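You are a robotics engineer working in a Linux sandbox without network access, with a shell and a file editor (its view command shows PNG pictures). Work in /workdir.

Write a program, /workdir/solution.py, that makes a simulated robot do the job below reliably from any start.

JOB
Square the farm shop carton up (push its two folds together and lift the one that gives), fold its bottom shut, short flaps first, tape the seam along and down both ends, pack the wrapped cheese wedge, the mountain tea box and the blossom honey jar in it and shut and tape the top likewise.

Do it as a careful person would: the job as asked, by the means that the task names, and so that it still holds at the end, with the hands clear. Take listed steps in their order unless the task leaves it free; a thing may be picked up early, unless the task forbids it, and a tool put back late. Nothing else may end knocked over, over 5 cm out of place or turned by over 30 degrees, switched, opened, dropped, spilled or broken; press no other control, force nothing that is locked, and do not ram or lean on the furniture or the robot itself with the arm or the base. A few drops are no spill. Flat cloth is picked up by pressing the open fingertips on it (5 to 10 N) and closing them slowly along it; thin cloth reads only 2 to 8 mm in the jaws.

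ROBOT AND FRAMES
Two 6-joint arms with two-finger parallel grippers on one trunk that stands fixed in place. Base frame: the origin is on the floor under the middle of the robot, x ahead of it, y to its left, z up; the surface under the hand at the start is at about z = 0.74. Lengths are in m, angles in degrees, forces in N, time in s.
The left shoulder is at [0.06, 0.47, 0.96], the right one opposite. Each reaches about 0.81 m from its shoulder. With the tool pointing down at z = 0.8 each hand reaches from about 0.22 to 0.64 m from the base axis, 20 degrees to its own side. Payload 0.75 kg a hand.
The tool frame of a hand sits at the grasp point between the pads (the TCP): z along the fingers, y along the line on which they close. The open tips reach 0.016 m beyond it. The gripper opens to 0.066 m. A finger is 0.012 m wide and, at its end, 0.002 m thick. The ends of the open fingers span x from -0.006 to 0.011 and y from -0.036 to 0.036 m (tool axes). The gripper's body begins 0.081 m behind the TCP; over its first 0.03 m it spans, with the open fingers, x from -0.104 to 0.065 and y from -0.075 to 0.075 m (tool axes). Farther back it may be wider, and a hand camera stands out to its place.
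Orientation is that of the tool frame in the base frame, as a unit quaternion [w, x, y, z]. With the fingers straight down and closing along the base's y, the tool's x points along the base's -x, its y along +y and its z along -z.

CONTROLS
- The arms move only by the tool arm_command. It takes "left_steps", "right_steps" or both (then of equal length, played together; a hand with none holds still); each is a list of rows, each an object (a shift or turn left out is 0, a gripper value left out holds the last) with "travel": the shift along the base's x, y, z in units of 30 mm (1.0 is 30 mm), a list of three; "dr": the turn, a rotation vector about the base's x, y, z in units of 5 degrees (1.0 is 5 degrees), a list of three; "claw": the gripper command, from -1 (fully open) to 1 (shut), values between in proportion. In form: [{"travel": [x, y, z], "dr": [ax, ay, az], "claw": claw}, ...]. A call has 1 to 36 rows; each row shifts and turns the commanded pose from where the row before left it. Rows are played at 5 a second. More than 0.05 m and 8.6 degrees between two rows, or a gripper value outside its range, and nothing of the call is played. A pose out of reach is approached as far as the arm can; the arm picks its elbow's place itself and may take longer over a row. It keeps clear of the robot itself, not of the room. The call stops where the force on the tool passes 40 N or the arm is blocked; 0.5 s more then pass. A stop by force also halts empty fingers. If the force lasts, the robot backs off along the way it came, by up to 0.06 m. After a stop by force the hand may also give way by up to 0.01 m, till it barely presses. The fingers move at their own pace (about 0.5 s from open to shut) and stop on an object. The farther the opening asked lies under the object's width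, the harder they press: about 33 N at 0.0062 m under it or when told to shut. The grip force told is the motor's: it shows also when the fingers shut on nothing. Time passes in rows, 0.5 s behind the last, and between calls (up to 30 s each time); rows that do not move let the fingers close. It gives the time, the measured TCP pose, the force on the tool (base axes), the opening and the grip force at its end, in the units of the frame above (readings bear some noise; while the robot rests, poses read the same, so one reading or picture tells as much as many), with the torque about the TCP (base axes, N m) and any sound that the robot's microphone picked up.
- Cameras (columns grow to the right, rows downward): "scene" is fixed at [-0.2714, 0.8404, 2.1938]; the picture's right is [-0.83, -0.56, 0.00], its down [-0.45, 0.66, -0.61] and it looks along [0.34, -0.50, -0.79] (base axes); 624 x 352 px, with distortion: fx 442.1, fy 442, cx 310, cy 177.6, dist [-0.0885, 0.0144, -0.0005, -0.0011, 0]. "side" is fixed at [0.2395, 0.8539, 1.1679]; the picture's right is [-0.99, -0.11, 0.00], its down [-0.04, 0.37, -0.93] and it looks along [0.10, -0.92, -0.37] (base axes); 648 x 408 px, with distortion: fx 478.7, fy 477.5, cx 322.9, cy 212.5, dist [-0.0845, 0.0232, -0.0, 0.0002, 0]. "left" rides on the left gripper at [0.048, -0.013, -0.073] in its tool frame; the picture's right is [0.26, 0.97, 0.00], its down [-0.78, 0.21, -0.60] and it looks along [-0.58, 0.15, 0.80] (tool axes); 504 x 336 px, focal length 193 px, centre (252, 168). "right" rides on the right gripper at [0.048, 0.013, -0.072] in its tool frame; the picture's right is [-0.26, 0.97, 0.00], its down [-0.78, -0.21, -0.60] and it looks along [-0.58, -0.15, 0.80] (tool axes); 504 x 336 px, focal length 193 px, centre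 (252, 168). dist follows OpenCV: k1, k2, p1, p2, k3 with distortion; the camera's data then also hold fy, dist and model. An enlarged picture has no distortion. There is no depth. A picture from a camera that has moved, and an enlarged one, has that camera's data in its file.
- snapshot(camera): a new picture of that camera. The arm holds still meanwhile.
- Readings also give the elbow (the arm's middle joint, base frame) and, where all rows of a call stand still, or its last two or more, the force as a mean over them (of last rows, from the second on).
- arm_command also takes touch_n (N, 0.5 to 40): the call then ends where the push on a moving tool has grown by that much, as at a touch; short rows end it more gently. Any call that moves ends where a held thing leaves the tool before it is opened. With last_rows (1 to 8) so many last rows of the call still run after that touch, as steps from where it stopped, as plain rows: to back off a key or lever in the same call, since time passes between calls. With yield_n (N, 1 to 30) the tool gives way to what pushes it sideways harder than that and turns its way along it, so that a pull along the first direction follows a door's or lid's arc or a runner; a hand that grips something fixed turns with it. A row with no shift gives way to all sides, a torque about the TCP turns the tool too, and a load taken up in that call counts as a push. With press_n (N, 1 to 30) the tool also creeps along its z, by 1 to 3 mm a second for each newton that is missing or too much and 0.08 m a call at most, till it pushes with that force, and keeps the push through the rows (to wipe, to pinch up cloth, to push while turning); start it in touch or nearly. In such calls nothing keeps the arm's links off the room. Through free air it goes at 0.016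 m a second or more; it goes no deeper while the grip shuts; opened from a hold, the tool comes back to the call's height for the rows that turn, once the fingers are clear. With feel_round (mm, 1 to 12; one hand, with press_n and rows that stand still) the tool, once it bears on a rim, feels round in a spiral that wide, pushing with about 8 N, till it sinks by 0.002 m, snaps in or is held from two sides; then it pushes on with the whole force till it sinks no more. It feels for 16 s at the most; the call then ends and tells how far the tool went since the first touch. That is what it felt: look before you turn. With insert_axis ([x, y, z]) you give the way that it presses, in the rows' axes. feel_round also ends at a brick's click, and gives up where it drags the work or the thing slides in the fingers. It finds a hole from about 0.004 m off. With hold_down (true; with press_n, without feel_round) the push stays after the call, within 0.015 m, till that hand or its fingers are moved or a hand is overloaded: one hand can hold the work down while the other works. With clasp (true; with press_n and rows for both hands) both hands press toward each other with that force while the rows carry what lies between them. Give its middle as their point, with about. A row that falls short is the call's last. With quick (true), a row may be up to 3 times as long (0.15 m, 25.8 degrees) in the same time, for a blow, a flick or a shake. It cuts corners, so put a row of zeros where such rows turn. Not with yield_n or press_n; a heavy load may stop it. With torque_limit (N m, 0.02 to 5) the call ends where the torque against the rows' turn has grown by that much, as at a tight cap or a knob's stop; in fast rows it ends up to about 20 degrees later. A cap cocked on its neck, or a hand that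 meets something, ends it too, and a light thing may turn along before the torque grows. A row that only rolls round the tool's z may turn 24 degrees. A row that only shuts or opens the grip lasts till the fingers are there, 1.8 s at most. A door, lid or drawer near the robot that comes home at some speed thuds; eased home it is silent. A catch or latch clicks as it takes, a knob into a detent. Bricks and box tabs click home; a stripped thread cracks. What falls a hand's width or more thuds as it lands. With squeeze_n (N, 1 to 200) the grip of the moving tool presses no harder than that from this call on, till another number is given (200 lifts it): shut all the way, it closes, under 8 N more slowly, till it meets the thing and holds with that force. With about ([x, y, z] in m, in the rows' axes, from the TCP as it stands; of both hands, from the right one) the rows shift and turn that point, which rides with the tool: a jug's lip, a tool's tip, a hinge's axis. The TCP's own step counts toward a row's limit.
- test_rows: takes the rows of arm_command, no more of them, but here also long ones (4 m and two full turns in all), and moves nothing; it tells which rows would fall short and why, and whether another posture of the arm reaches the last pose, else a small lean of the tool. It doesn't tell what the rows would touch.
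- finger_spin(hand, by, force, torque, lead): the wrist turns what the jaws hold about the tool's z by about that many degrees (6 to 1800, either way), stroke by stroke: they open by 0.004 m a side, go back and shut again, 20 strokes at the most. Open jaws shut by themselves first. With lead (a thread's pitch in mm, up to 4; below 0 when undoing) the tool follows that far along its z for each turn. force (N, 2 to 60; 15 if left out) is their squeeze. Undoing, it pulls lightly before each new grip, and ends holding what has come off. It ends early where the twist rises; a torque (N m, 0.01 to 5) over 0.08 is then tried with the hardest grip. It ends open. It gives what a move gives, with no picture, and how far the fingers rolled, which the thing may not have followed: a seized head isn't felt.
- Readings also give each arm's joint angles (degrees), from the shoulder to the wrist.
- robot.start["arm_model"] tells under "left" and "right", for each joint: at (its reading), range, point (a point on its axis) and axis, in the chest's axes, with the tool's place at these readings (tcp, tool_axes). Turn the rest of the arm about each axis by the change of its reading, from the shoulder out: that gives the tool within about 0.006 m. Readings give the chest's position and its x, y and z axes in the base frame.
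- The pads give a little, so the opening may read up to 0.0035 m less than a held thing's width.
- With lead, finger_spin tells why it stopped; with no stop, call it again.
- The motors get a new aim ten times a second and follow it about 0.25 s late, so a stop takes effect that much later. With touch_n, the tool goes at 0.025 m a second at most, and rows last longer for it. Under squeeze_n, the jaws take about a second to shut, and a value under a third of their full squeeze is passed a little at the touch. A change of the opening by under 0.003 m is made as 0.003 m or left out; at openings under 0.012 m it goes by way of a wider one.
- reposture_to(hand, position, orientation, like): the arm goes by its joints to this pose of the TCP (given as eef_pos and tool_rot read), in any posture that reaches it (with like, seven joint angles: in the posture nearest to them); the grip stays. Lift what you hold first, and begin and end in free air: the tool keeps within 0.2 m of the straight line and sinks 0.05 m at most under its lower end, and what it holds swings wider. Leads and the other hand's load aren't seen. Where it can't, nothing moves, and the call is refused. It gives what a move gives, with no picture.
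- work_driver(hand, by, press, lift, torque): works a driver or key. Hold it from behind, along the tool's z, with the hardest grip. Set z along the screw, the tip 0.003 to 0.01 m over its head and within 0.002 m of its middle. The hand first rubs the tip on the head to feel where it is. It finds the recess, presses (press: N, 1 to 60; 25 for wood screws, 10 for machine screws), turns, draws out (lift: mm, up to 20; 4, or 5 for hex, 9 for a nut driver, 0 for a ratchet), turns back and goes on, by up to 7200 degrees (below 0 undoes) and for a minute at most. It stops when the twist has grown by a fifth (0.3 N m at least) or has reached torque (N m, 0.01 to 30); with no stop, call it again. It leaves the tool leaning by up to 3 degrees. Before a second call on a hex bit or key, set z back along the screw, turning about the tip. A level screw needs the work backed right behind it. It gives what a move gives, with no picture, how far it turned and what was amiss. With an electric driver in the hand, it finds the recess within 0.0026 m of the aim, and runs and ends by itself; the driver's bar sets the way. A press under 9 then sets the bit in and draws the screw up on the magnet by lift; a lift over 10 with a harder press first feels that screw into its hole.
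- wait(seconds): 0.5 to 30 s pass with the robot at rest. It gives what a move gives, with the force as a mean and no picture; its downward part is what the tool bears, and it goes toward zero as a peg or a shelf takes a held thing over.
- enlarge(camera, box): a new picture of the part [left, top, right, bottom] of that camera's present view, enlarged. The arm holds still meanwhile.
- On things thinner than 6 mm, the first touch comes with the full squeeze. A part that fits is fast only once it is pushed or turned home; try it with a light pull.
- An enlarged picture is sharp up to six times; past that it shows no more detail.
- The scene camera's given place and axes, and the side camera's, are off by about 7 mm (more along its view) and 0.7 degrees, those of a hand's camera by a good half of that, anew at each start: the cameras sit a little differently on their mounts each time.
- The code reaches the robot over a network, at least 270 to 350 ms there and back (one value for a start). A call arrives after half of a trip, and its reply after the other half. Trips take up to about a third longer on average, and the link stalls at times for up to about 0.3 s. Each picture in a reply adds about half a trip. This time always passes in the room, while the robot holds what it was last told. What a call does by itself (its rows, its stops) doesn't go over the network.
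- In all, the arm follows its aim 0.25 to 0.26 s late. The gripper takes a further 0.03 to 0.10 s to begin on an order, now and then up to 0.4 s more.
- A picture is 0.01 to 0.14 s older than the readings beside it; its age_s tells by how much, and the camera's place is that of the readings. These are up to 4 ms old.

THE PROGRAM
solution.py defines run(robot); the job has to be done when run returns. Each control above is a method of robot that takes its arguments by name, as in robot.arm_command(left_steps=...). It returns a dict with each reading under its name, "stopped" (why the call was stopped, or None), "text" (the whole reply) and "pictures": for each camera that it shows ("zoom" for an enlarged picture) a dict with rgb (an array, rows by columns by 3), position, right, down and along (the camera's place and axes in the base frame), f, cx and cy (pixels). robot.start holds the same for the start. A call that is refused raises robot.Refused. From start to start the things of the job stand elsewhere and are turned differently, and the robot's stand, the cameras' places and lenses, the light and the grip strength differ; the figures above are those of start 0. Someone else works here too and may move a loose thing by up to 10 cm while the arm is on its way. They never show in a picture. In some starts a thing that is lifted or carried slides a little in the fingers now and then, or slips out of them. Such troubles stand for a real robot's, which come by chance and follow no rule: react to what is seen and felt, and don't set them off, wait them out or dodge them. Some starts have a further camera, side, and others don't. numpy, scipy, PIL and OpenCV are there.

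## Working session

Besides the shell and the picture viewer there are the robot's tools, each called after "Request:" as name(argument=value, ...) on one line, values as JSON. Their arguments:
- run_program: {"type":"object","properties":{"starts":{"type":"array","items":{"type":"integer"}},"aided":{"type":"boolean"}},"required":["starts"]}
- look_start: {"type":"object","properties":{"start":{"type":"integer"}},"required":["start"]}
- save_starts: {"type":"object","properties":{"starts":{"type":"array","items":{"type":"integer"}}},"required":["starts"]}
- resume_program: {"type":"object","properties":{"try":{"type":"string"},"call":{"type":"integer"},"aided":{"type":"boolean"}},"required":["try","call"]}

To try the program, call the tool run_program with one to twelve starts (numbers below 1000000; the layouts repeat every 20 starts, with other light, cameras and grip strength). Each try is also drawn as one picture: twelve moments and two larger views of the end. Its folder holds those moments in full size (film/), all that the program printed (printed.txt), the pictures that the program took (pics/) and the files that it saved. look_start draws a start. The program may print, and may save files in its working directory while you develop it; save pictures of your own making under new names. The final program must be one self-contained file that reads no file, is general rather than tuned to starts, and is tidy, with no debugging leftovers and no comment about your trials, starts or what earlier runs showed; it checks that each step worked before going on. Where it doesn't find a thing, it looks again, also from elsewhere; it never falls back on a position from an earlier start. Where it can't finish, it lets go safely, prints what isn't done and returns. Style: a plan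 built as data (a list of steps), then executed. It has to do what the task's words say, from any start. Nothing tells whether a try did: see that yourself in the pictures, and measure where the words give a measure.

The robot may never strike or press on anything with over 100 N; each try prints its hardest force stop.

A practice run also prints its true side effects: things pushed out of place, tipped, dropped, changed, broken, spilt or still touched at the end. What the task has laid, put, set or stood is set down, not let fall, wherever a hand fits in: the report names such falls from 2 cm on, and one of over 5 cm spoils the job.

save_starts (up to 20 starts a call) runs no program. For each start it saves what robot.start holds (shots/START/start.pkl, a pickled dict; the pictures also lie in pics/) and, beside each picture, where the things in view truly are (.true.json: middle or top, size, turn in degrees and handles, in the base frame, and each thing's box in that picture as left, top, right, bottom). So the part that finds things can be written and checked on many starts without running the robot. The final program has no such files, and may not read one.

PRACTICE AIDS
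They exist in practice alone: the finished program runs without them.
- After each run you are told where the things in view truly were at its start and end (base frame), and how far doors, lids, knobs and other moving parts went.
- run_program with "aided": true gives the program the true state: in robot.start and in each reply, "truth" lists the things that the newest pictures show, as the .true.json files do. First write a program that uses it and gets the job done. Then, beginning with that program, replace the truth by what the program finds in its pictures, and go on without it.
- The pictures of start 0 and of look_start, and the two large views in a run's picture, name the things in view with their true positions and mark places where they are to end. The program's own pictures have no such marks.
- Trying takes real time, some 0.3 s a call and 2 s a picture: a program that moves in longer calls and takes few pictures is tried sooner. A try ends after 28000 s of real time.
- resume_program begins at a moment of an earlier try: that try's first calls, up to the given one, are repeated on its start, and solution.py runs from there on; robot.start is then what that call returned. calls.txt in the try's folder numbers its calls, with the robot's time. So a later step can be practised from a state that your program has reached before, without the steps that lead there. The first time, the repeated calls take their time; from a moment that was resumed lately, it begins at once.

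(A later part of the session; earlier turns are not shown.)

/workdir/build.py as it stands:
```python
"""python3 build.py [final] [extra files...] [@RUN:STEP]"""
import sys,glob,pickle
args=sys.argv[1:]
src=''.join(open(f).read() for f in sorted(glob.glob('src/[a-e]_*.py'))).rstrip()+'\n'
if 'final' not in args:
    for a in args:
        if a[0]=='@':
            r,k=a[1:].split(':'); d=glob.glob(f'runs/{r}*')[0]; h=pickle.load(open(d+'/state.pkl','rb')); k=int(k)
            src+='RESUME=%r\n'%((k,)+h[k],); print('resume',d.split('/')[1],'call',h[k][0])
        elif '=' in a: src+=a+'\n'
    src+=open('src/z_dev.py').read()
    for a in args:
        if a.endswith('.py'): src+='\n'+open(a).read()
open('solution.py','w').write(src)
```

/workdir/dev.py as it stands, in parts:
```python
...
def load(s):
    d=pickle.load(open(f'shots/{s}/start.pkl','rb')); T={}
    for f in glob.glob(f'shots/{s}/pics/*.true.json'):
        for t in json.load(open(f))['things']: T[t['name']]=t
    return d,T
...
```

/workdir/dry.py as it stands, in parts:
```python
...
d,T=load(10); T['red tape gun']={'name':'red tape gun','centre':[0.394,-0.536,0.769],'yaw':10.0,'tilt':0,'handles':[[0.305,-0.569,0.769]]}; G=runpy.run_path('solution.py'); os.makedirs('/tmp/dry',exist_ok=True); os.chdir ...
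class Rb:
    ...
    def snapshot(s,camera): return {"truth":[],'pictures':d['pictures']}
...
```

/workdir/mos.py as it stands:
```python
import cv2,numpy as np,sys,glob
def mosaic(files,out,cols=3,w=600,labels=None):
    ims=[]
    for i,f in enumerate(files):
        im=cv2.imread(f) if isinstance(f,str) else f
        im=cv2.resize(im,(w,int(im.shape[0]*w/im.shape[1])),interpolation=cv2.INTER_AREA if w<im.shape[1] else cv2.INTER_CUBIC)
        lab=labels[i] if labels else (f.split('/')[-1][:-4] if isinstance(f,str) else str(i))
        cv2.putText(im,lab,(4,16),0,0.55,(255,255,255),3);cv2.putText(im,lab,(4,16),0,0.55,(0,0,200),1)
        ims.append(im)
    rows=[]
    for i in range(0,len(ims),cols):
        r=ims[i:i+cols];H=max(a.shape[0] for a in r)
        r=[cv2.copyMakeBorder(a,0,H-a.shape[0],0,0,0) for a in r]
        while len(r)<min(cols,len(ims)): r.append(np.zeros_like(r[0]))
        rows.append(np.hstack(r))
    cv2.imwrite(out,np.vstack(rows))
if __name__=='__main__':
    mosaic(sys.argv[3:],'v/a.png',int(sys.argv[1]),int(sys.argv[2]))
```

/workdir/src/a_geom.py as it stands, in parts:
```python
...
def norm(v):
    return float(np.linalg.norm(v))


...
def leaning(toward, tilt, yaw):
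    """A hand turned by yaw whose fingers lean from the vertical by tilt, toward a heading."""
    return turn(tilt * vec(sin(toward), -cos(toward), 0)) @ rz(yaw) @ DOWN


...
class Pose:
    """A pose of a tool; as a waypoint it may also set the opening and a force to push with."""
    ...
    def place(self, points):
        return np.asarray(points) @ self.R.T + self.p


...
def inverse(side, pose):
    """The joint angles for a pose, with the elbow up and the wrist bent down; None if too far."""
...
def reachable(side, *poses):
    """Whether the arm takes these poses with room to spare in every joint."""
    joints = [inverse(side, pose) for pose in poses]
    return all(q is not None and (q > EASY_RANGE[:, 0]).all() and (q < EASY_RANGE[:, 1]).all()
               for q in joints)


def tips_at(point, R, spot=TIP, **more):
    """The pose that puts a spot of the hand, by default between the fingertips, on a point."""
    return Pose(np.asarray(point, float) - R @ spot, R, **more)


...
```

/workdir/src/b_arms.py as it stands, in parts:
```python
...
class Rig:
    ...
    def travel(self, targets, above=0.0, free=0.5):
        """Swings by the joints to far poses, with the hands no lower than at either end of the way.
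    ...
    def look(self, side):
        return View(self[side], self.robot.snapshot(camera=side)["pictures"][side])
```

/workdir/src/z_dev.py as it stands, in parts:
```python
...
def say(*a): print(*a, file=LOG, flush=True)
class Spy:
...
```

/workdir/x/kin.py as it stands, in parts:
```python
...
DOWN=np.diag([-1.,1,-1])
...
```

View /workdir/v/a.png

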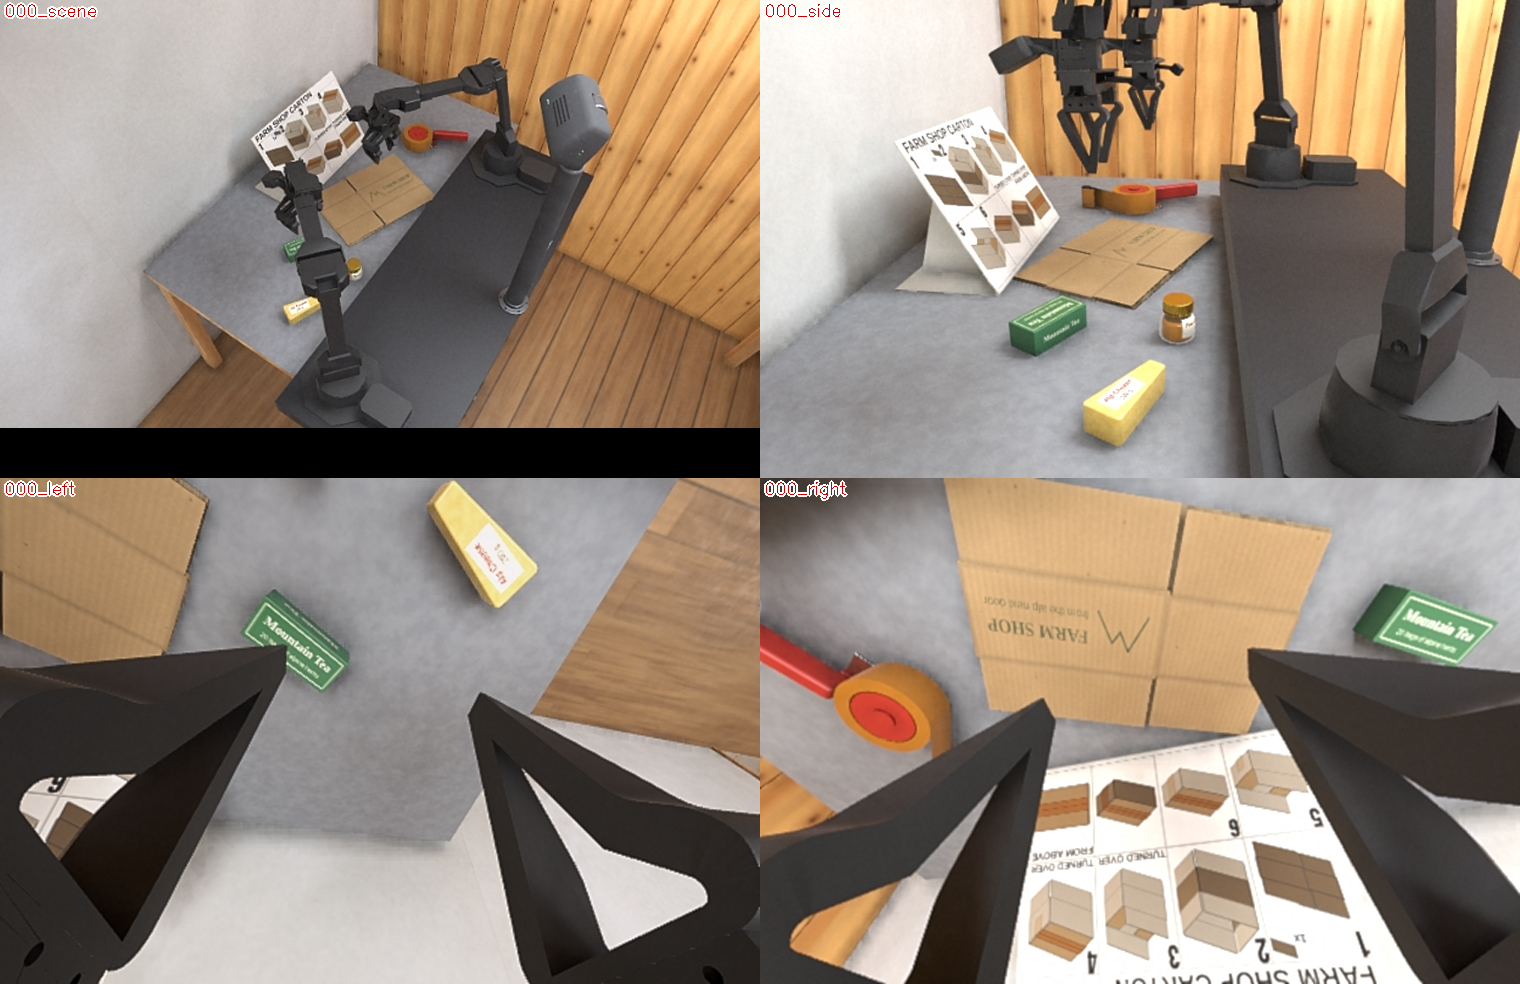

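```bash
cd /workdir
cat > src/c_vision.py <<'E'

# ---------------------------------------------------------------------------------------------
# Seeing
# ---------------------------------------------------------------------------------------------

class View:
    def __init__(self, arm, picture):
        pass


GAZE = ry(-16)                          # its z is the middle of what a hand camera sees past the fingers
PARK = {side: Pose(vec(0.3, 0.42 * s, 1.06), rz(-10 * s) @ DOWN, WIDE) for side, s in SIDES.items()}


def viewpoints(arm, target, distances, floor):
    """All poses on a coarse grid from which the arm's camera looks at a target."""
    poses = []
    for distance, tilt, toward, yaw in itertools.product(distances, (8, 25, 42), range(0, 360, 30),
                                                         range(0, 360, 30)):
        sight = leaning(toward, tilt, yaw)
        pose = tips_at(target - sight[:, 2] * distance, sight @ GAZE.T, arm.camera.p, opening=WIDE)
        points = pose.place(HAND_POINTS)
        if points[:, 2].min() > floor and points[:, 0].max() < 0.56 and reachable(arm.side, pose):
            poses.append(pose)
    return poses


def most_varied(arm, poses, count):
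    """So many of the poses that their joint angles differ most, in an order that saves way."""
    joints = np.array([inverse(arm.side, pose) for pose in poses])
    gaps = np.linalg.norm((joints[:, None] - joints) * (1.5, 1.5, 1.5, 1, 1, 0.5), axis=2)
    chosen = [int(np.abs(joints - arm.joints).max(1).argmin())]
    while len(chosen) < count:
        chosen.append(int(gaps[chosen].min(0).argmax()))
    tour = [chosen.pop(0)]
    while chosen:
        tour.append(chosen.pop(gaps[tour[-1], chosen].argmin()))
    return [poses[k] for k in tour]
E
cat > x/s1.py <<'E'
def run(robot):
    global SPY
    SPY = Spy(robot, 0); rig = Rig(SPY)
    try:
        TAG[0] = 'start'
        for s in SIDES: rig.look(s)
        rig.travel(PARK, above=1.0)
        TAG[0] = 'survey'
        for side, spots in (('right', [(0.4, -0.2), (0.45, -0.5)]), ('left', [(0.42, 0.25), (0.45, 0.0)])):
            for x, y in spots:
                sight = leaning(-60 * SIDES[side], 12, -20 * SIDES[side])
                pose = tips_at(vec(x, y, TABLE) - sight[:, 2] * 0.42, sight @ GAZE.T, rig[side].camera.p, opening=WIDE)
                say(side, pose.p, inverse(side, pose))
                if not reachable(side, pose): continue
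                rig.travel({side: pose}); rig.look(side)
            rig.travel({side: PARK[side]})
        SPY.snapshot(camera='scene'); T = SPY.truth; t = T['farm shop carton']
        c = vec(*t['centre']) + rz(t['yaw']) @ X * 0.075
        for side in ('right', 'left'):
            TAG[0] = 'cal'; P = viewpoints(rig[side], c, (0.3, 0.38, 0.46), 0.9); say(side, len(P))
            for pose in most_varied(rig[side], P, 14):
                rig.travel({side: pose}); rig.look(side)
            for k in (['red tape gun'] if side == 'right' else ['wrapped cheese wedge', 'mountain tea box', 'blossom honey jar']):
                if k not in T: continue
                TAG[0] = k; P = viewpoints(rig[side], vec(*T[k]['centre']), (0.24, 0.32), 0.88)
                if len(P) < 2: say('no view', k); continue
                for pose in most_varied(rig[side], P, 2):
                    rig.travel({side: pose}); rig.look(side)
            rig.travel({side: PARK[side]})
    except Exception: say(traceback.format_exc()); print('EXC')
    print('calls', SPY.n, 'clock', SPY.last['clock'])
E
cat dry.py; python3 build.py x/s1.py
```

```text
import sys,os,runpy,pickle,numpy as np
from dev import load
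d,T=load(10); T['red tape gun']={'name':'red tape gun','centre':[0.394,-0.536,0.769],'yaw':10.0,'tilt':0,'handles':[[0.305,-0.569,0.769]]}; G=runpy.run_path('solution.py'); os.makedirs('/tmp/dry',exist_ok=True); os.chdir('/tmp/dry')
class Rb:
    Refused=ValueError
    def __init__(s):
        s.r=dict(d,truth=list(T.values()),stopped=None)
        if G.get('RES'):
            st=pickle.loads(G['RES'])[1]; s.r['truth']=list(st['T'].values())
            for h in('left','right'): s.set(h,*st['cmd'][h],st['aim'][h])
        s.start=dict(s.r)
    def set(s,h,p,R,near):
        q=G['ik'](h,p,R,near); assert q is not None,(h,p)
        s.r[h+'_eef_pos']=p; s.r[h+'_tool_rot']=G['R2q'](R); s.r[h+'_joint angles']=np.insert(q*G['SG'][h],2,0)
    def arm_command(s,**k):
        for h in('left','right'):
            for row in k.get(h+'_steps',[]):
                s.set(h,np.array(s.r[h+'_eef_pos'])+0.03*np.array(row.get('travel',[0,0,0])),G['rv'](5*np.array(row.get('dr',[0,0,0])))@G['q2R'](s.r[h+'_tool_rot']),G['joints'](s.r,h))
        return dict(s.r)
    def wait(s,**k): return dict(s.r)
    def snapshot(s,camera): return {"truth":[],'pictures':d['pictures']}
    def enlarge(s,camera,box): return {'pictures':{'zoom':d['pictures'][camera]}}
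try: G['run'](Rb())
finally:
    for l in open('log.txt'):
        if ' q [' in l: print(l.split(' e [')[0],l.split(' q ')[1],end='')
        elif 'LIMIT' in l: print(l,end='')
```

```bash
cd /workdir; cat > dry2.py <<'E'
"""kinematic dry run of solution.py: python3 dry2.py [start]"""
import sys,os,runpy,pickle,numpy as np,time
from scipy.spatial.transform import Rotation as Ro
from dev import load
st=int(sys.argv[1]) if len(sys.argv)>1 else 10
d,T=load(st); T.setdefault('red tape gun',{'name':'red tape gun','centre':[0.394,-0.536,0.769],'yaw':10.0,'tilt':0,'handles':[[0.305,-0.569,0.769]]}); G=runpy.run_path('solution.py'); os.makedirs('/tmp/dry',exist_ok=True); os.chdir('/tmp/dry')
if os.path.exists('views.pkl'): os.remove('views.pkl')
class Rb:
    Refused=ValueError
    def __init__(s):
        s.r=dict(d,truth=list(T.values()),stopped=None,text='',clock=0); s.start=dict(s.r)
        s.P={h:G['Pose'](np.array(d[h+'_eef_pos']),Ro.from_quat(np.roll(d[h+'_tool_rot'],-1)).as_matrix()) for h in('left','right')}
    def arm_command(s,**k):
        for h in('left','right'):
            for row in k.get(h+'_steps',[]):
                P=s.P[h]=G['Pose'](s.P[h].p+0.03*np.array(row.get('travel',[0,0,0])),G['turn'](5*np.array(row.get('dr',[0,0,0])))@s.P[h].R); q=G['inverse'](h,P); assert q is not None
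                s.r[h+'_eef_pos']=P.p; s.r[h+'_tool_rot']=np.roll(Ro.from_matrix(P.R).as_quat(),1); s.r[h+'_joint angles']=np.insert(q*G['JOINT_SIGN'][h],2,0)
                if 'claw' in row: s.r[h+'_grip_width']=(1-row['claw'])*0.033
        s.r['clock']+=0.2*max(len(k.get(h+'_steps',[])) for h in('left','right'))+1
        return dict(s.r)
    def wait(s,**k): return dict(s.r)
    def snapshot(s,camera): return dict(s.r,pictures=d['pictures'])
t=time.time(); G['run'](Rb()); print('cpu',time.time()-t)
E
python3 dry2.py 10; grep -v '^ c' /tmp/dry/log.txt; grep '^ c' /tmp/dry/log.txt | cut -c1-200 | awk 'NR%2==0' | sed 's/ e \[.*q / q /' | head -40
```

```text
calls 95 clock 276.00000000000006
cpu 1.7564070224761963
# 0 [('farm sho', [0.375, -0.125, 0.742], -90.0, 0), ('mountain', [0.527, 0.107, 0.76], -171.0, 0)]
# press [('farm sho', [0.375, -0.125, 0.742], -90.0, 0), ('mountain', [0.527, 0.107, 0.76], -171.0, 0)]
# -y [('farm sho', [0.375, -0.125, 0.742], -90.0, 0), ('mountain', [0.527, 0.107, 0.76], -171.0, 0)]
# rot [('farm sho', [0.375, -0.125, 0.742], -90.0, 0), ('mountain', [0.527, 0.107, 0.76], -171.0, 0)]
# back [('farm sho', [0.375, -0.125, 0.742], -90.0, 0), ('mountain', [0.527, 0.107, 0.76], -171.0, 0)]
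# press [('farm sho', [0.375, -0.125, 0.742], -90.0, 0), ('mountain', [0.527, 0.107, 0.76], -171.0, 0)]
LIMIT left [ -18.918   28.75   121.115 -175.141    7.888  176.039]
LIMIT left [ -19.026   28.01   122.828 -176.1      8.854  176.914]
# drag [('farm sho', [0.375, -0.125, 0.742], -90.0, 0), ('mountain', [0.527, 0.107, 0.76], -171.0, 0)]
# up [('farm sho', [0.375, -0.125, 0.742], -90.0, 0), ('mountain', [0.527, 0.107, 0.76], -171.0, 0)]
 c4 r [ 0.377 -0.203  0.782] q [ 41  30 104  -5  49  39]
 c8 r [ 0.38  -0.299  0.758] q [ 29  26 118  -5  37  27]
 c14 r [ 0.38  -0.196  0.755] q [ 42  34 103  -4  44  39]
 c18 l [0.577 0.299 0.811] q [-18  32 103  -8   6   7]
 c22 l [0.498 0.314 0.785] q [ -19   27  123 -180    9  179]
```

```bash
cd /workdir; rm -f log.txt; sed -i "s|G=runpy.run_path('solution.py'); os.makedirs('/tmp/dry',exist_ok=True); os.chdir('/tmp/dry')|os.makedirs('/tmp/dry',exist_ok=True); os.chdir('/tmp/dry'); G=runpy.run_path('/workdir/solution.py')|" dry2.py; python3 dry2.py 10; grep -v '^ c' /tmp/dry/log.txt; grep '^ c' /tmp/dry/log.txt | cut -c1-200 | sed 's/ e \[.*q / q /' | head -50
```

```text
calls 95 clock 276.00000000000006
cpu 1.7270197868347168
right [ 0.394 -0.264  1.072] [ 27.404  10.414  74.966   8.516 100.371   7.442]
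right [ 0.444 -0.564  1.072] [-14.879  14.296  69.493   2.373 106.156 -35.493]
left [0.414 0.314 1.072] [-19.876   9.929  75.564  -7.688 101.317   0.138]
left [0.444 0.064 1.072] None
right 670
left 113
 c3 r [ 0.297 -0.422  1.056] q [ 12 -22 113  -1  89   2]
 c3 l [0.299 0.42  1.058] q [-12 -22 113   0  89  -2]
 c4 r [ 0.396 -0.261  1.071] q [ 28  11  74   8 100   8]
 c6 r [ 0.445 -0.567  1.072] q [-15  14  69   2 106 -36]
 c8 r [ 0.299 -0.42   1.059] q [ 12 -22 112   0  89   2]
 c9 l [0.415 0.311 1.072] q [-20  10  75  -8 102   0]
 c11 l [0.299 0.422 1.059] q [-12 -22 112   0  89  -2]
 c13 r [ 0.345 -0.304  1.018] q [ 22  -8 108  14  76 -13]
 c15 r [ 0.242 -0.395  1.037] q [   3  -56  143   22   63 -116]
 c18 r [ 0.207 -0.328  0.953] q [ 23 -56 162  35  40  57]
 c20 r [ 0.351 -0.39   0.973] q [-12 -15 135  53  61 147]
 c22 r [ 0.219 -0.415  1.009] q [-54 -52 156  54  94  93]
 c24 r [ 0.474 -0.423  1.032] q [-12  17  83  42  96 142]
 c26 r [ 0.404 -0.167  0.958] q [ 43  38  54  -3 109  13]
 c29 r [ 0.485 -0.271  1.106] q [  19   25   48   15  107 -155]
 c31 r [ 0.252 -0.022  0.94 ] q [  82   48   52  -43  109 -108]
 c33 r [ 0.215 -0.139  1.077] q [  79   -6   99  -27   80 -161]
 c35 r [ 0.269 -0.246  0.925] q [  59  -21  149  -54   23 -105]
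 c37 r [ 0.14  -0.299  1.022] q [118 -36 144 -49  91 -18]
 c40 r [ 0.206 -0.223  1.077] q [ 71 -30 119 -18  68 161]
 c42 r [ 0.26  -0.051  0.975] q [ 75  31  66 -25  97 162]
 c44 r [ 0.38  -0.4    0.963] q [ 26   4 109 -24  81 123]
 c47 r [ 0.264 -0.592  0.959] q [ -57  -34  149   41   53 -163]
 c50 r [ 0.302 -0.42   1.059] q [ 12 -21 111  -1  90   2]
 c51 l [0.276 0.027 1.026] q [-58   6  97 -22  45 -41]
 c53 l [ 0.244 -0.006  1.04 ] q [-78  11  87  29  56  26]
 c55 l [ 0.326 -0.086  0.924] q [-65  38  62   3  53  -7]
 c57 l [0.398 0.066 1.018] q [-35  26  72 -45  77 -19]
 c59 l [ 0.463 -0.006  0.952] q [ -35   49   52  -59   72 -112]
 c61 l [ 0.279 -0.112  1.023] q [-69  46  27  -1  84 -95]
 c63 l [ 0.283 -0.13   0.929] q [ -73   39   64   15   44 -167]
 c65 l [ 0.16  -0.045  1.009] q [ -87   11   96   37   40 -162]
 c67 l [0.348 0.002 0.949] q [ -54   17  105  -56   16 -161]
 c70 l [ 0.349 -0.015  0.972] q [-57  18  95 -16  24 129]
 c72 l [ 0.194 -0.075  0.941] q [-86  23  97  61  33 145]
 c74 l [ 0.217 -0.106  1.075] q [-83  28  56  26  66 154]
 c76 l [ 0.15  -0.101  1.034] q [-95  49  29  46  98  26]
 c78 l [ 0.452 -0.035  0.988] q [-44  46  40 -30  71 135]
 c80 l [0.461 0.254 0.981] q [-29  30  63   3 101 122]
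 c83 l [0.272 0.399 0.927] q [  19  -38  165  -69   47 -119]
 c85 l [0.424 0.24  0.923] q [ -21    3  134 -111   26  -73]
 c88 l [0.483 0.065 0.994] q [-50  47  31  20  93 134]
 c90 l [0.307 0.014 0.982] q [-74  42  48  34 101 113]
 c93 l [0.278 0.246 0.93 ] q [ -41  -22  159 -147   15  -51]
 c95 l [0.303 0.42  1.057] q [-13 -20 111   1  90  -3]
```

Request:
run_program(starts=[0,1,2,3,4,5,6,7,8,9,10,11], aided=true)

```text
start 0: the program ran to its end; ended at 274 s after 95 calls; force stops 0; side effects: none; picture: runs/048_start0/film.png
truly, at the start (base frame, m): farm shop carton middle [0.41, -0.09, 0.742], turned -112.0 degrees; wrapped cheese wedge middle [0.308, 0.318, 0.76], turned -118.0 degrees; farm shop carton inside top [0.369, -0.073, 0.818], turned -112.0 degrees; mountain tea box middle [0.448, 0.152, 0.76], turned 60.0 degrees; blossom honey jar middle [0.26, 0.132, 0.771], turned -87.0 degrees; farm shop carton back bottom flap middle [0.272, -0.195, 0.751], turned to 0.0 degrees (shut 90.0, open 0.0); farm shop carton front bottom flap middle [0.328, -0.056, 0.742], turned to 0.0 degrees (shut 90.0, open 0.0); farm shop carton back wall middle [0.354, -0.229, 0.751], turned to 178.0 degrees (shut 90.0, open 0.0); farm shop carton left bottom flap middle [0.345, -0.025, 0.748], turned to 0.0 degrees (shut 90.0, open 0.0); farm shop carton left wall middle [0.423, -0.057, 0.748], turned to 2.0 degrees (shut 90.0, open 0.0); farm shop carton back top flap middle [0.436, -0.262, 0.751], turned to 0.0 degrees (shut 90.0, open 0.0); farm shop carton front top flap middle [0.493, -0.123, 0.742], turned to 0.0 degrees (shut 90.0, open 0.0); farm shop carton left top flap middle [0.502, -0.089, 0.748], turned to 0.0 degrees (shut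 90.0, open 0.0); leaflet middle [0.66, -0.177, 0.873], turned -91.0 degrees; red tape gun middle [0.365, -0.506, 0.769], turned 28.0 degrees
truly, at the end (base frame, m): farm shop carton middle [0.41, -0.09, 0.742], turned -112.0 degrees; wrapped cheese wedge middle [0.308, 0.318, 0.76], turned -118.0 degrees; farm shop carton inside top [0.369, -0.073, 0.818], turned -112.0 degrees; mountain tea box middle [0.448, 0.152, 0.76], turned 60.0 degrees; blossom honey jar middle [0.26, 0.132, 0.771], turned -87.0 degrees; red tape gun middle [0.365, -0.506, 0.769], turned 28.0 degrees; farm shop carton right wall middle [0.341, -0.261, 0.744], turned to 2.0 degrees (shut 90.0, open 0.0); farm shop carton right bottom flap middle [0.262, -0.229, 0.744], turned to -0.0 degrees (shut 90.0, open 0.0); farm shop carton back wall middle [0.354, -0.229, 0.751], turned to 178.0 degrees (shut 90.0, open 0.0); farm shop carton back bottom flap middle [0.272, -0.195, 0.751], turned to 0.0 degrees (shut 90.0, open 0.0); farm shop carton back top flap middle [0.436, -0.262, 0.751], turned to 0.0 degrees (shut 90.0, open 0.0)
truly, parts that move: farm shop carton back bottom flap turns from 90 (shut) to 0 (open) degrees: 0 at the start, 0 to 0 on the way, 0 at the end; farm shop carton front bottom flap turns from 90 (shut) to 0 (open) degrees: 0 at the start, 0 to 0 on the way, 0 at the end; farm shop carton back wall turns from 90 (shut) to 0 (open) degrees: 178 at the start, 178 to 178 on the way, 178 at the end; farm shop carton left bottom flap turns from 90 (shut) to 0 (open) degrees: 0 at the start, 0 to 0 on the way, 0 at the end; farm shop carton left wall turns from 90 (shut) to 0 (open) degrees: 2 at the start, 2 to 2 on the way, 2 at the end; farm shop carton back top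 flap turns from 90 (shut) to 0 (open) degrees: 0 at the start, 0 to 0 on the way, 0 at the end; farm shop carton front top flap turns from 90 (shut) to 0 (open) degrees: 0 at the start, 0 to 0 on the way, 0 at the end; farm shop carton left top flap turns from 90 (shut) to 0 (open) degrees: 0 at the start, 0 to 0 on the way, 0 at the end
calls 95 clock 274.2

start 1: the program ran to its end; ended at 269 s after 96 calls; force stops 0; side effects: none; picture: runs/048_start1/film.png
truly, at the start (base frame, m): farm shop carton middle [0.346, -0.311, 0.742], turned -94.0 degrees; wrapped cheese wedge middle [0.312, 0.008, 0.76], turned -160.0 degrees; farm shop carton inside top [0.302, -0.307, 0.818], turned -94.0 degrees; mountain tea box middle [0.404, -0.127, 0.76], turned 22.0 degrees; blossom honey jar middle [0.57, -0.028, 0.771], turned 46.0 degrees; farm shop carton back bottom flap middle [0.247, -0.454, 0.751], turned to 0.0 degrees (shut 90.0, open 0.0); farm shop carton front bottom flap middle [0.258, -0.304, 0.742], turned to 0.0 degrees (shut 90.0, open 0.0); farm shop carton back wall middle [0.335, -0.46, 0.751], turned to 178.0 degrees (shut 90.0, open 0.0); farm shop carton left bottom flap middle [0.264, -0.269, 0.748], turned to 0.0 degrees (shut 90.0, open 0.0); farm shop carton right bottom flap middle [0.248, -0.489, 0.744], turned to -0.0 degrees (shut 90.0, open 0.0); farm shop carton left wall middle [0.349, -0.276, 0.748], turned to 2.0 degrees (shut 90.0, open 0.0); farm shop carton right wall middle [0.333, -0.495, 0.744], turned to 2.0 degrees (shut 90.0, open 0.0); farm shop carton back top flap middle [0.424, -0.467, 0.751], turned to 0.0 degrees (shut 90.0, open 0.0); farm shop carton front top flap middle [0.435, -0.317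, 0.742], turned to 0.0 degrees (shut 90.0, open 0.0); farm shop carton left top flap middle [0.434, -0.282, 0.748], turned to 0.0 degrees (shut 90.0, open 0.0); farm shop carton right top flap middle [0.417, -0.502, 0.744], turned to -0.0 degrees (shut 90.0, open 0.0)
truly, at the end (base frame, m): farm shop carton middle [0.346, -0.311, 0.742], turned -94.0 degrees; wrapped cheese wedge middle [0.312, 0.008, 0.76], turned -160.0 degrees; farm shop carton inside top [0.302, -0.307, 0.818], turned -94.0 degrees; mountain tea box middle [0.404, -0.127, 0.76], turned 22.0 degrees; blossom honey jar middle [0.57, -0.028, 0.771], turned 46.0 degrees; farm shop carton back bottom flap middle [0.247, -0.454, 0.751], turned to 0.0 degrees (shut 90.0, open 0.0); farm shop carton front bottom flap middle [0.258, -0.304, 0.742], turned to 0.0 degrees (shut 90.0, open 0.0); farm shop carton right bottom flap middle [0.248, -0.489, 0.744], turned to -0.0 degrees (shut 90.0, open 0.0); farm shop carton back wall middle [0.335, -0.46, 0.751], turned to 178.0 degrees (shut 90.0, open 0.0); farm shop carton left bottom flap middle [0.264, -0.269, 0.748], turned to 0.0 degrees (shut 90.0, open 0.0); farm shop carton right wall middle [0.333, -0.495, 0.744], turned to 2.0 degrees (shut 90.0, open 0.0); farm shop carton left wall middle [0.349, -0.276, 0.748], turned to 2.0 degrees (shut 90.0, open 0.0); farm shop carton back top flap middle [0.424, -0.467, 0.751], turned to 0.0 degrees (shut 90.0, open 0.0); farm shop carton right top flap middle [0.417, -0.502, 0.744], turned to -0.0 degrees (shut 90.0, open 0.0); farm shop carton front top flap middle [0.435, -0.317, 0.742], turned to 0.0 degrees (shut 90.0, open 0.0); farm shop carton left top flap middle [0.434, -0.282, 0.748], turned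 to 0.0 degrees (shut 90.0, open 0.0)
truly, parts that move: farm shop carton back bottom flap turns from 90 (shut) to 0 (open) degrees: 0 at the start, 0 to 0 on the way, 0 at the end; farm shop carton front bottom flap turns from 90 (shut) to 0 (open) degrees: 0 at the start, 0 to 0 on the way, 0 at the end; farm shop carton back wall turns from 90 (shut) to 0 (open) degrees: 178 at the start, 178 to 178 on the way, 178 at the end; farm shop carton left bottom flap turns from 90 (shut) to 0 (open) degrees: 0 at the start, 0 to 0 on the way, 0 at the end; farm shop carton right bottom flap turns from 90 (shut) to 0 (open) degrees: -0 at the start, -0 to -0 on the way, -0 at the end; farm shop carton left wall turns from 90 (shut) to 0 (open) degrees: 2 at the start, 2 to 2 on the way, 2 at the end; farm shop carton right wall turns from 90 (shut) to 0 (open) degrees: 2 at the start, 2 to 2 on the way, 2 at the end; farm shop carton back top flap turns from 90 (shut) to 0 (open) degrees: 0 at the start, 0 to 0 on the way, 0 at the end
calls 96 clock 268.4

start 2: the program ran to its end; ended at 309 s after 97 calls; force stops 0; side effects: none; picture: runs/048_start2/film.png
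truly, at the start (base frame, m): farm shop carton middle [0.465, -0.086, 0.742], turned -98.0 degrees; wrapped cheese wedge middle [0.246, 0.128, 0.76], turned 143.0 degrees; farm shop carton inside top [0.421, -0.08, 0.818], turned -98.0 degrees; mountain tea box middle [0.388, 0.207, 0.76], turned -94.0 degrees; blossom honey jar middle [0.464, 0.077, 0.771], turned 82.0 degrees; farm shop carton back bottom flap middle [0.357, -0.222, 0.751], turned to 0.0 degrees (shut 90.0, open 0.0); farm shop carton front bottom flap middle [0.377, -0.074, 0.742], turned to 0.0 degrees (shut 90.0, open 0.0); farm shop carton right bottom flap middle [0.356, -0.258, 0.744], turned to -0.0 degrees (shut 90.0, open 0.0); farm shop carton left bottom flap middle [0.385, -0.039, 0.748], turned to 0.0 degrees (shut 90.0, open 0.0); farm shop carton back wall middle [0.445, -0.234, 0.751], turned to 178.0 degrees (shut 90.0, open 0.0); farm shop carton right wall middle [0.44, -0.269, 0.744], turned to 2.0 degrees (shut 90.0, open 0.0); farm shop carton left wall middle [0.469, -0.051, 0.748], turned to 2.0 degrees (shut 90.0, open 0.0); farm shop carton back top flap middle [0.533, -0.246, 0.751], turned to 0.0 degrees (shut 90.0, open 0.0); farm shop carton front top flap middle [0.553, -0.098, 0.742], turned to 0.0 degrees (shut 90.0, open 0.0); farm shop carton right top flap middle [0.524, -0.28, 0.744], turned to -0.0 degrees (shut 90.0, open 0.0); farm shop carton left top flap middle [0.554, -0.062, 0.748], turned to 0.0 degrees (shut 90.0, open 0.0)
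truly, at the end (base frame, m): farm shop carton middle [0.465, -0.086, 0.742], turned -98.0 degrees; wrapped cheese wedge middle [0.246, 0.128, 0.76], turned 143.0 degrees; farm shop carton inside top [0.421, -0.08, 0.818], turned -98.0 degrees; mountain tea box middle [0.388, 0.207, 0.76], turned -94.0 degrees; blossom honey jar middle [0.464, 0.077, 0.771], turned 82.0 degrees; red tape gun middle [0.378, -0.516, 0.769], turned 23.0 degrees; farm shop carton right bottom flap middle [0.356, -0.258, 0.744], turned to -0.0 degrees (shut 90.0, open 0.0); farm shop carton back bottom flap middle [0.357, -0.222, 0.751], turned to 0.0 degrees (shut 90.0, open 0.0); farm shop carton right wall middle [0.44, -0.269, 0.744], turned to 2.0 degrees (shut 90.0, open 0.0); farm shop carton back wall middle [0.445, -0.234, 0.751], turned to 178.0 degrees (shut 90.0, open 0.0)
truly, parts that move: farm shop carton back bottom flap turns from 90 (shut) to 0 (open) degrees: 0 at the start, 0 to 0 on the way, 0 at the end; farm shop carton front bottom flap turns from 90 (shut) to 0 (open) degrees: 0 at the start, 0 to 0 on the way, 0 at the end; farm shop carton right bottom flap turns from 90 (shut) to 0 (open) degrees: -0 at the start, -0 to -0 on the way, -0 at the end; farm shop carton left bottom flap turns from 90 (shut) to 0 (open) degrees: 0 at the start, 0 to 0 on the way, 0 at the end; farm shop carton back wall turns from 90 (shut) to 0 (open) degrees: 178 at the start, 178 to 178 on the way, 178 at the end; farm shop carton right wall turns from 90 (shut) to 0 (open) degrees: 2 at the start, 2 to 2 on the way, 2 at the end; farm shop carton left wall turns from 90 (shut) to 0 (open) degrees: 2 at the start, 2 to 2 on the way, 2 at the end; farm shop carton back top flap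 turns from 90 (shut) to 0 (open) degrees: 0 at the start, 0 to 0 on the way, 0 at the end
calls 97 clock 309.3

start 3: the program ran to its end; ended at 312 s after 98 calls; force stops 0; side effects: none; picture: runs/048_start3/film.png
truly, at the start (base frame, m): wrapped cheese wedge middle [0.381, 0.008, 0.76], turned -59.0 degrees; farm shop carton inside top [0.343, -0.194, 0.818], turned -103.0 degrees; mountain tea box middle [0.609, 0.056, 0.76], turned 54.0 degrees; blossom honey jar middle [0.504, 0.011, 0.771], turned -97.0 degrees; farm shop carton left wall middle [0.395, -0.17, 0.748], turned to 2.0 degrees (shut 90.0, open 0.0); farm shop carton left bottom flap middle [0.312, -0.151, 0.748], turned to 0.0 degrees (shut 90.0, open 0.0); farm shop carton front bottom flap middle [0.3, -0.184, 0.742], turned to 0.0 degrees (shut 90.0, open 0.0); farm shop carton back wall middle [0.353, -0.35, 0.751], turned to 178.0 degrees (shut 90.0, open 0.0); farm shop carton back bottom flap middle [0.266, -0.33, 0.751], turned to 0.0 degrees (shut 90.0, open 0.0); farm shop carton left top flap middle [0.477, -0.189, 0.748], turned to 0.0 degrees (shut 90.0, open 0.0); farm shop carton front top flap middle [0.473, -0.224, 0.742], turned to 0.0 degrees (shut 90.0, open 0.0); farm shop carton right wall middle [0.345, -0.385, 0.744], turned to 2.0 degrees (shut 90.0, open 0.0); farm shop carton back top flap middle [0.439, -0.37, 0.751], turned to 0.0 degrees (shut 90.0, open 0.0); farm shop carton right bottom flap middle [0.262, -0.365, 0.744], turned to -0.0 degrees (shut 90.0, open 0.0); farm shop carton right top flap middle [0.428, -0.404, 0.744], turned to -0.0 degrees (shut 90.0, open 0.0); leaflet middle [0.691, -0.281, 0.873], turned -90.0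 degrees
truly, at the end (base frame, m): farm shop carton middle [0.387, -0.204, 0.742], turned -103.0 degrees; wrapped cheese wedge middle [0.381, 0.008, 0.76], turned -59.0 degrees; farm shop carton inside top [0.343, -0.194, 0.818], turned -103.0 degrees; mountain tea box middle [0.609, 0.056, 0.76], turned 54.0 degrees; blossom honey jar middle [0.504, 0.011, 0.771], turned -97.0 degrees; farm shop carton right wall middle [0.345, -0.385, 0.744], turned to 2.0 degrees (shut 90.0, open 0.0); farm shop carton back wall middle [0.353, -0.35, 0.751], turned to 178.0 degrees (shut 90.0, open 0.0); farm shop carton right bottom flap middle [0.262, -0.365, 0.744], turned to -0.0 degrees (shut 90.0, open 0.0); farm shop carton back bottom flap middle [0.266, -0.33, 0.751], turned to 0.0 degrees (shut 90.0, open 0.0); farm shop carton right top flap middle [0.428, -0.404, 0.744], turned to -0.0 degrees (shut 90.0, open 0.0); farm shop carton back top flap middle [0.439, -0.37, 0.751], turned to 0.0 degrees (shut 90.0, open 0.0); red tape gun middle [0.391, -0.624, 0.769], turned 11.0 degrees; farm shop carton front bottom flap middle [0.3, -0.184, 0.742], turned to 0.0 degrees (shut 90.0, open 0.0); farm shop carton left wall middle [0.395, -0.17, 0.748], turned to 2.0 degrees (shut 90.0, open 0.0); farm shop carton front top flap middle [0.473, -0.224, 0.742], turned to 0.0 degrees (shut 90.0, open 0.0); farm shop carton left bottom flap middle [0.312, -0.151, 0.748], turned to 0.0 degrees (shut 90.0, open 0.0)
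truly, parts that move: farm shop carton left wall turns from 90 (shut) to 0 (open) degrees: 2 at the start, 2 to 2 on the way, 2 at the end; farm shop carton left bottom flap turns from 90 (shut) to 0 (open) degrees: 0 at the start, 0 to 0 on the way, 0 at the end; farm shop carton front bottom flap turns from 90 (shut) to 0 (open) degrees: 0 at the start, 0 to 0 on the way, 0 at the end; farm shop carton back wall turns from 90 (shut) to 0 (open) degrees: 178 at the start, 178 to 178 on the way, 178 at the end; farm shop carton back bottom flap turns from 90 (shut) to 0 (open) degrees: 0 at the start, 0 to 0 on the way, 0 at the end; farm shop carton left top flap turns from 90 (shut) to 0 (open) degrees: 0 at the start, 0 to 0 on the way, 0 at the end; farm shop carton front top flap turns from 90 (shut) to 0 (open) degrees: 0 at the start, 0 to 0 on the way, 0 at the end; farm shop carton right wall turns from 90 (shut) to 0 (open) degrees: 2 at the start, 2 to 2 on the way, 2 at the end
calls 98 clock 311.6

start 4: the program ran to its end; ended at 286 s after 99 calls; force stops 0; side effects: none; picture: runs/048_start4/film.png
truly, at the start (base frame, m): farm shop carton middle [0.299, -0.181, 0.742], turned -84.0 degrees; wrapped cheese wedge middle [0.395, 0.15, 0.76], turned 57.0 degrees; farm shop carton inside top [0.254, -0.186, 0.818], turned -84.0 degrees; mountain tea box middle [0.557, -0.071, 0.76], turned -159.0 degrees; blossom honey jar middle [0.281, 0.178, 0.771], turned -70.0 degrees; farm shop carton back wall middle [0.316, -0.33, 0.751], turned to 178.0 degrees (shut 90.0, open 0.0); farm shop carton back top flap middle [0.404, -0.32, 0.751], turned to 0.0 degrees (shut 90.0, open 0.0); farm shop carton left wall middle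 [0.295, -0.147, 0.748], turned to 2.0 degrees (shut 90.0, open 0.0); farm shop carton front top flap middle [0.387, -0.171, 0.742], turned to 0.0 degrees (shut 90.0, open 0.0); farm shop carton left top flap middle [0.379, -0.137, 0.748], turned to 0.0 degrees (shut 90.0, open 0.0); farm shop carton right wall middle [0.32, -0.365, 0.744], turned to 2.0 degrees (shut 90.0, open 0.0); farm shop carton right top flap middle [0.404, -0.356, 0.744], turned to -0.0 degrees (shut 90.0, open 0.0); farm shop carton back bottom flap middle [0.227, -0.34, 0.751], turned to 0.0 degrees (shut 90.0, open 0.0); farm shop carton left bottom flap middle [0.21, -0.156, 0.748], turned to 0.0 degrees (shut 90.0, open 0.0); farm shop carton front bottom flap middle [0.21, -0.191, 0.742], turned to 0.0 degrees (shut 90.0, open 0.0); farm shop carton right bottom flap middle [0.235, -0.375, 0.744], turned to -0.0 degrees (shut 90.0, open 0.0)
truly, at the end (base frame, m): farm shop carton middle [0.299, -0.181, 0.742], turned -84.0 degrees; wrapped cheese wedge middle [0.395, 0.15, 0.76], turned 57.0 degrees; farm shop carton inside top [0.254, -0.186, 0.818], turned -84.0 degrees; mountain tea box middle [0.557, -0.071, 0.76], turned -159.0 degrees; blossom honey jar middle [0.281, 0.178, 0.771], turned -70.0 degrees; farm shop carton left top flap middle [0.379, -0.137, 0.748], turned to 0.0 degrees (shut 90.0, open 0.0); farm shop carton front top flap middle [0.387, -0.171, 0.742], turned to 0.0 degrees (shut 90.0, open 0.0); farm shop carton left wall middle [0.295, -0.147, 0.748], turned to 2.0 degrees (shut 90.0, open 0.0); farm shop carton back bottom flap middle [0.227, -0.34, 0.751], turned to 0.0 degrees (shut 90.0, open 0.0); farm shop carton right bottom flap middle [0.235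, -0.375, 0.744], turned to -0.0 degrees (shut 90.0, open 0.0); farm shop carton back wall middle [0.316, -0.33, 0.751], turned to 178.0 degrees (shut 90.0, open 0.0); farm shop carton right wall middle [0.32, -0.365, 0.744], turned to 2.0 degrees (shut 90.0, open 0.0); farm shop carton left bottom flap middle [0.21, -0.156, 0.748], turned to 0.0 degrees (shut 90.0, open 0.0); farm shop carton back top flap middle [0.404, -0.32, 0.751], turned to 0.0 degrees (shut 90.0, open 0.0); farm shop carton right top flap middle [0.404, -0.356, 0.744], turned to -0.0 degrees (shut 90.0, open 0.0); farm shop carton front bottom flap middle [0.21, -0.191, 0.742], turned to 0.0 degrees (shut 90.0, open 0.0)
truly, parts that move: farm shop carton back wall turns from 90 (shut) to 0 (open) degrees: 178 at the start, 178 to 178 on the way, 178 at the end; farm shop carton back top flap turns from 90 (shut) to 0 (open) degrees: 0 at the start, 0 to 0 on the way, 0 at the end; farm shop carton left wall turns from 90 (shut) to 0 (open) degrees: 2 at the start, 2 to 2 on the way, 2 at the end; farm shop carton front top flap turns from 90 (shut) to 0 (open) degrees: 0 at the start, 0 to 0 on the way, 0 at the end; farm shop carton left top flap turns from 90 (shut) to 0 (open) degrees: 0 at the start, 0 to 0 on the way, 0 at the end; farm shop carton right wall turns from 90 (shut) to 0 (open) degrees: 2 at the start, 2 to 2 on the way, 2 at the end; farm shop carton right top flap turns from 90 (shut) to 0 (open) degrees: -0 at the start, -0 to -0 on the way, -0 at the end; farm shop carton back bottom flap turns from 90 (shut) to 0 (open) degrees: 0 at the start, 0 to 0 on the way, 0 at the end
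calls 99 clock 285.3

start 5: the program ran to its end; ended at 265 s after 95 calls; force stops 0; side effects: none; picture: runs/048_start5/film.png
truly, at the start (base frame, m): farm shop carton middle [0.309, -0.172, 0.742], turned -93.0 degrees; wrapped cheese wedge middle [0.353, 0.135, 0.76], turned 111.0 degrees; farm shop carton inside top [0.265, -0.169, 0.818], turned -93.0 degrees; mountain tea box middle [0.5, 0.139, 0.76], turned -84.0 degrees; blossom honey jar middle [0.383, -0.007, 0.771], turned 144.0 degrees; farm shop carton left wall middle [0.311, -0.137, 0.748], turned to 2.0 degrees (shut 90.0, open 0.0); farm shop carton left bottom flap middle [0.227, -0.132, 0.748], turned to 0.0 degrees (shut 90.0, open 0.0); farm shop carton front bottom flap middle [0.221, -0.167, 0.742], turned to 0.0 degrees (shut 90.0, open 0.0); farm shop carton left top flap middle [0.396, -0.142, 0.748], turned to 0.0 degrees (shut 90.0, open 0.0); farm shop carton front top flap middle [0.398, -0.177, 0.742], turned to 0.0 degrees (shut 90.0, open 0.0); farm shop carton back wall middle [0.3, -0.322, 0.751], turned to 178.0 degrees (shut 90.0, open 0.0); farm shop carton back bottom flap middle [0.212, -0.316, 0.751], turned to 0.0 degrees (shut 90.0, open 0.0); farm shop carton back top flap middle [0.389, -0.327, 0.751], turned to 0.0 degrees (shut 90.0, open 0.0)
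truly, at the end (base frame, m): farm shop carton middle [0.309, -0.172, 0.742], turned -93.0 degrees; wrapped cheese wedge middle [0.353, 0.135, 0.76], turned 111.0 degrees; farm shop carton inside top [0.265, -0.169, 0.818], turned -93.0 degrees; mountain tea box middle [0.5, 0.139, 0.76], turned -84.0 degrees; blossom honey jar middle [0.383, -0.007, 0.771], turned 144.0 degrees; farm shop carton back top flap middle [0.389, -0.327, 0.751], turned to 0.0 degrees (shut 90.0, open 0.0); farm shop carton back wall middle [0.3, -0.322, 0.751], turned to 178.0 degrees (shut 90.0, open 0.0); red tape gun middle [0.411, -0.625, 0.769], turned 30.0 degrees; farm shop carton back bottom flap middle [0.212, -0.316, 0.751], turned to 0.0 degrees (shut 90.0, open 0.0); farm shop carton front top flap middle [0.398, -0.177, 0.742], turned to 0.0 degrees (shut 90.0, open 0.0); farm shop carton left top flap middle [0.396, -0.142, 0.748], turned to 0.0 degrees (shut 90.0, open 0.0); farm shop carton left wall middle [0.311, -0.137, 0.748], turned to 2.0 degrees (shut 90.0, open 0.0); farm shop carton front bottom flap middle [0.221, -0.167, 0.742], turned to 0.0 degrees (shut 90.0, open 0.0); farm shop carton left bottom flap middle [0.227, -0.132, 0.748], turned to 0.0 degrees (shut 90.0, open 0.0); leaflet middle [0.718, -0.296, 0.873], turned -92.0 degrees
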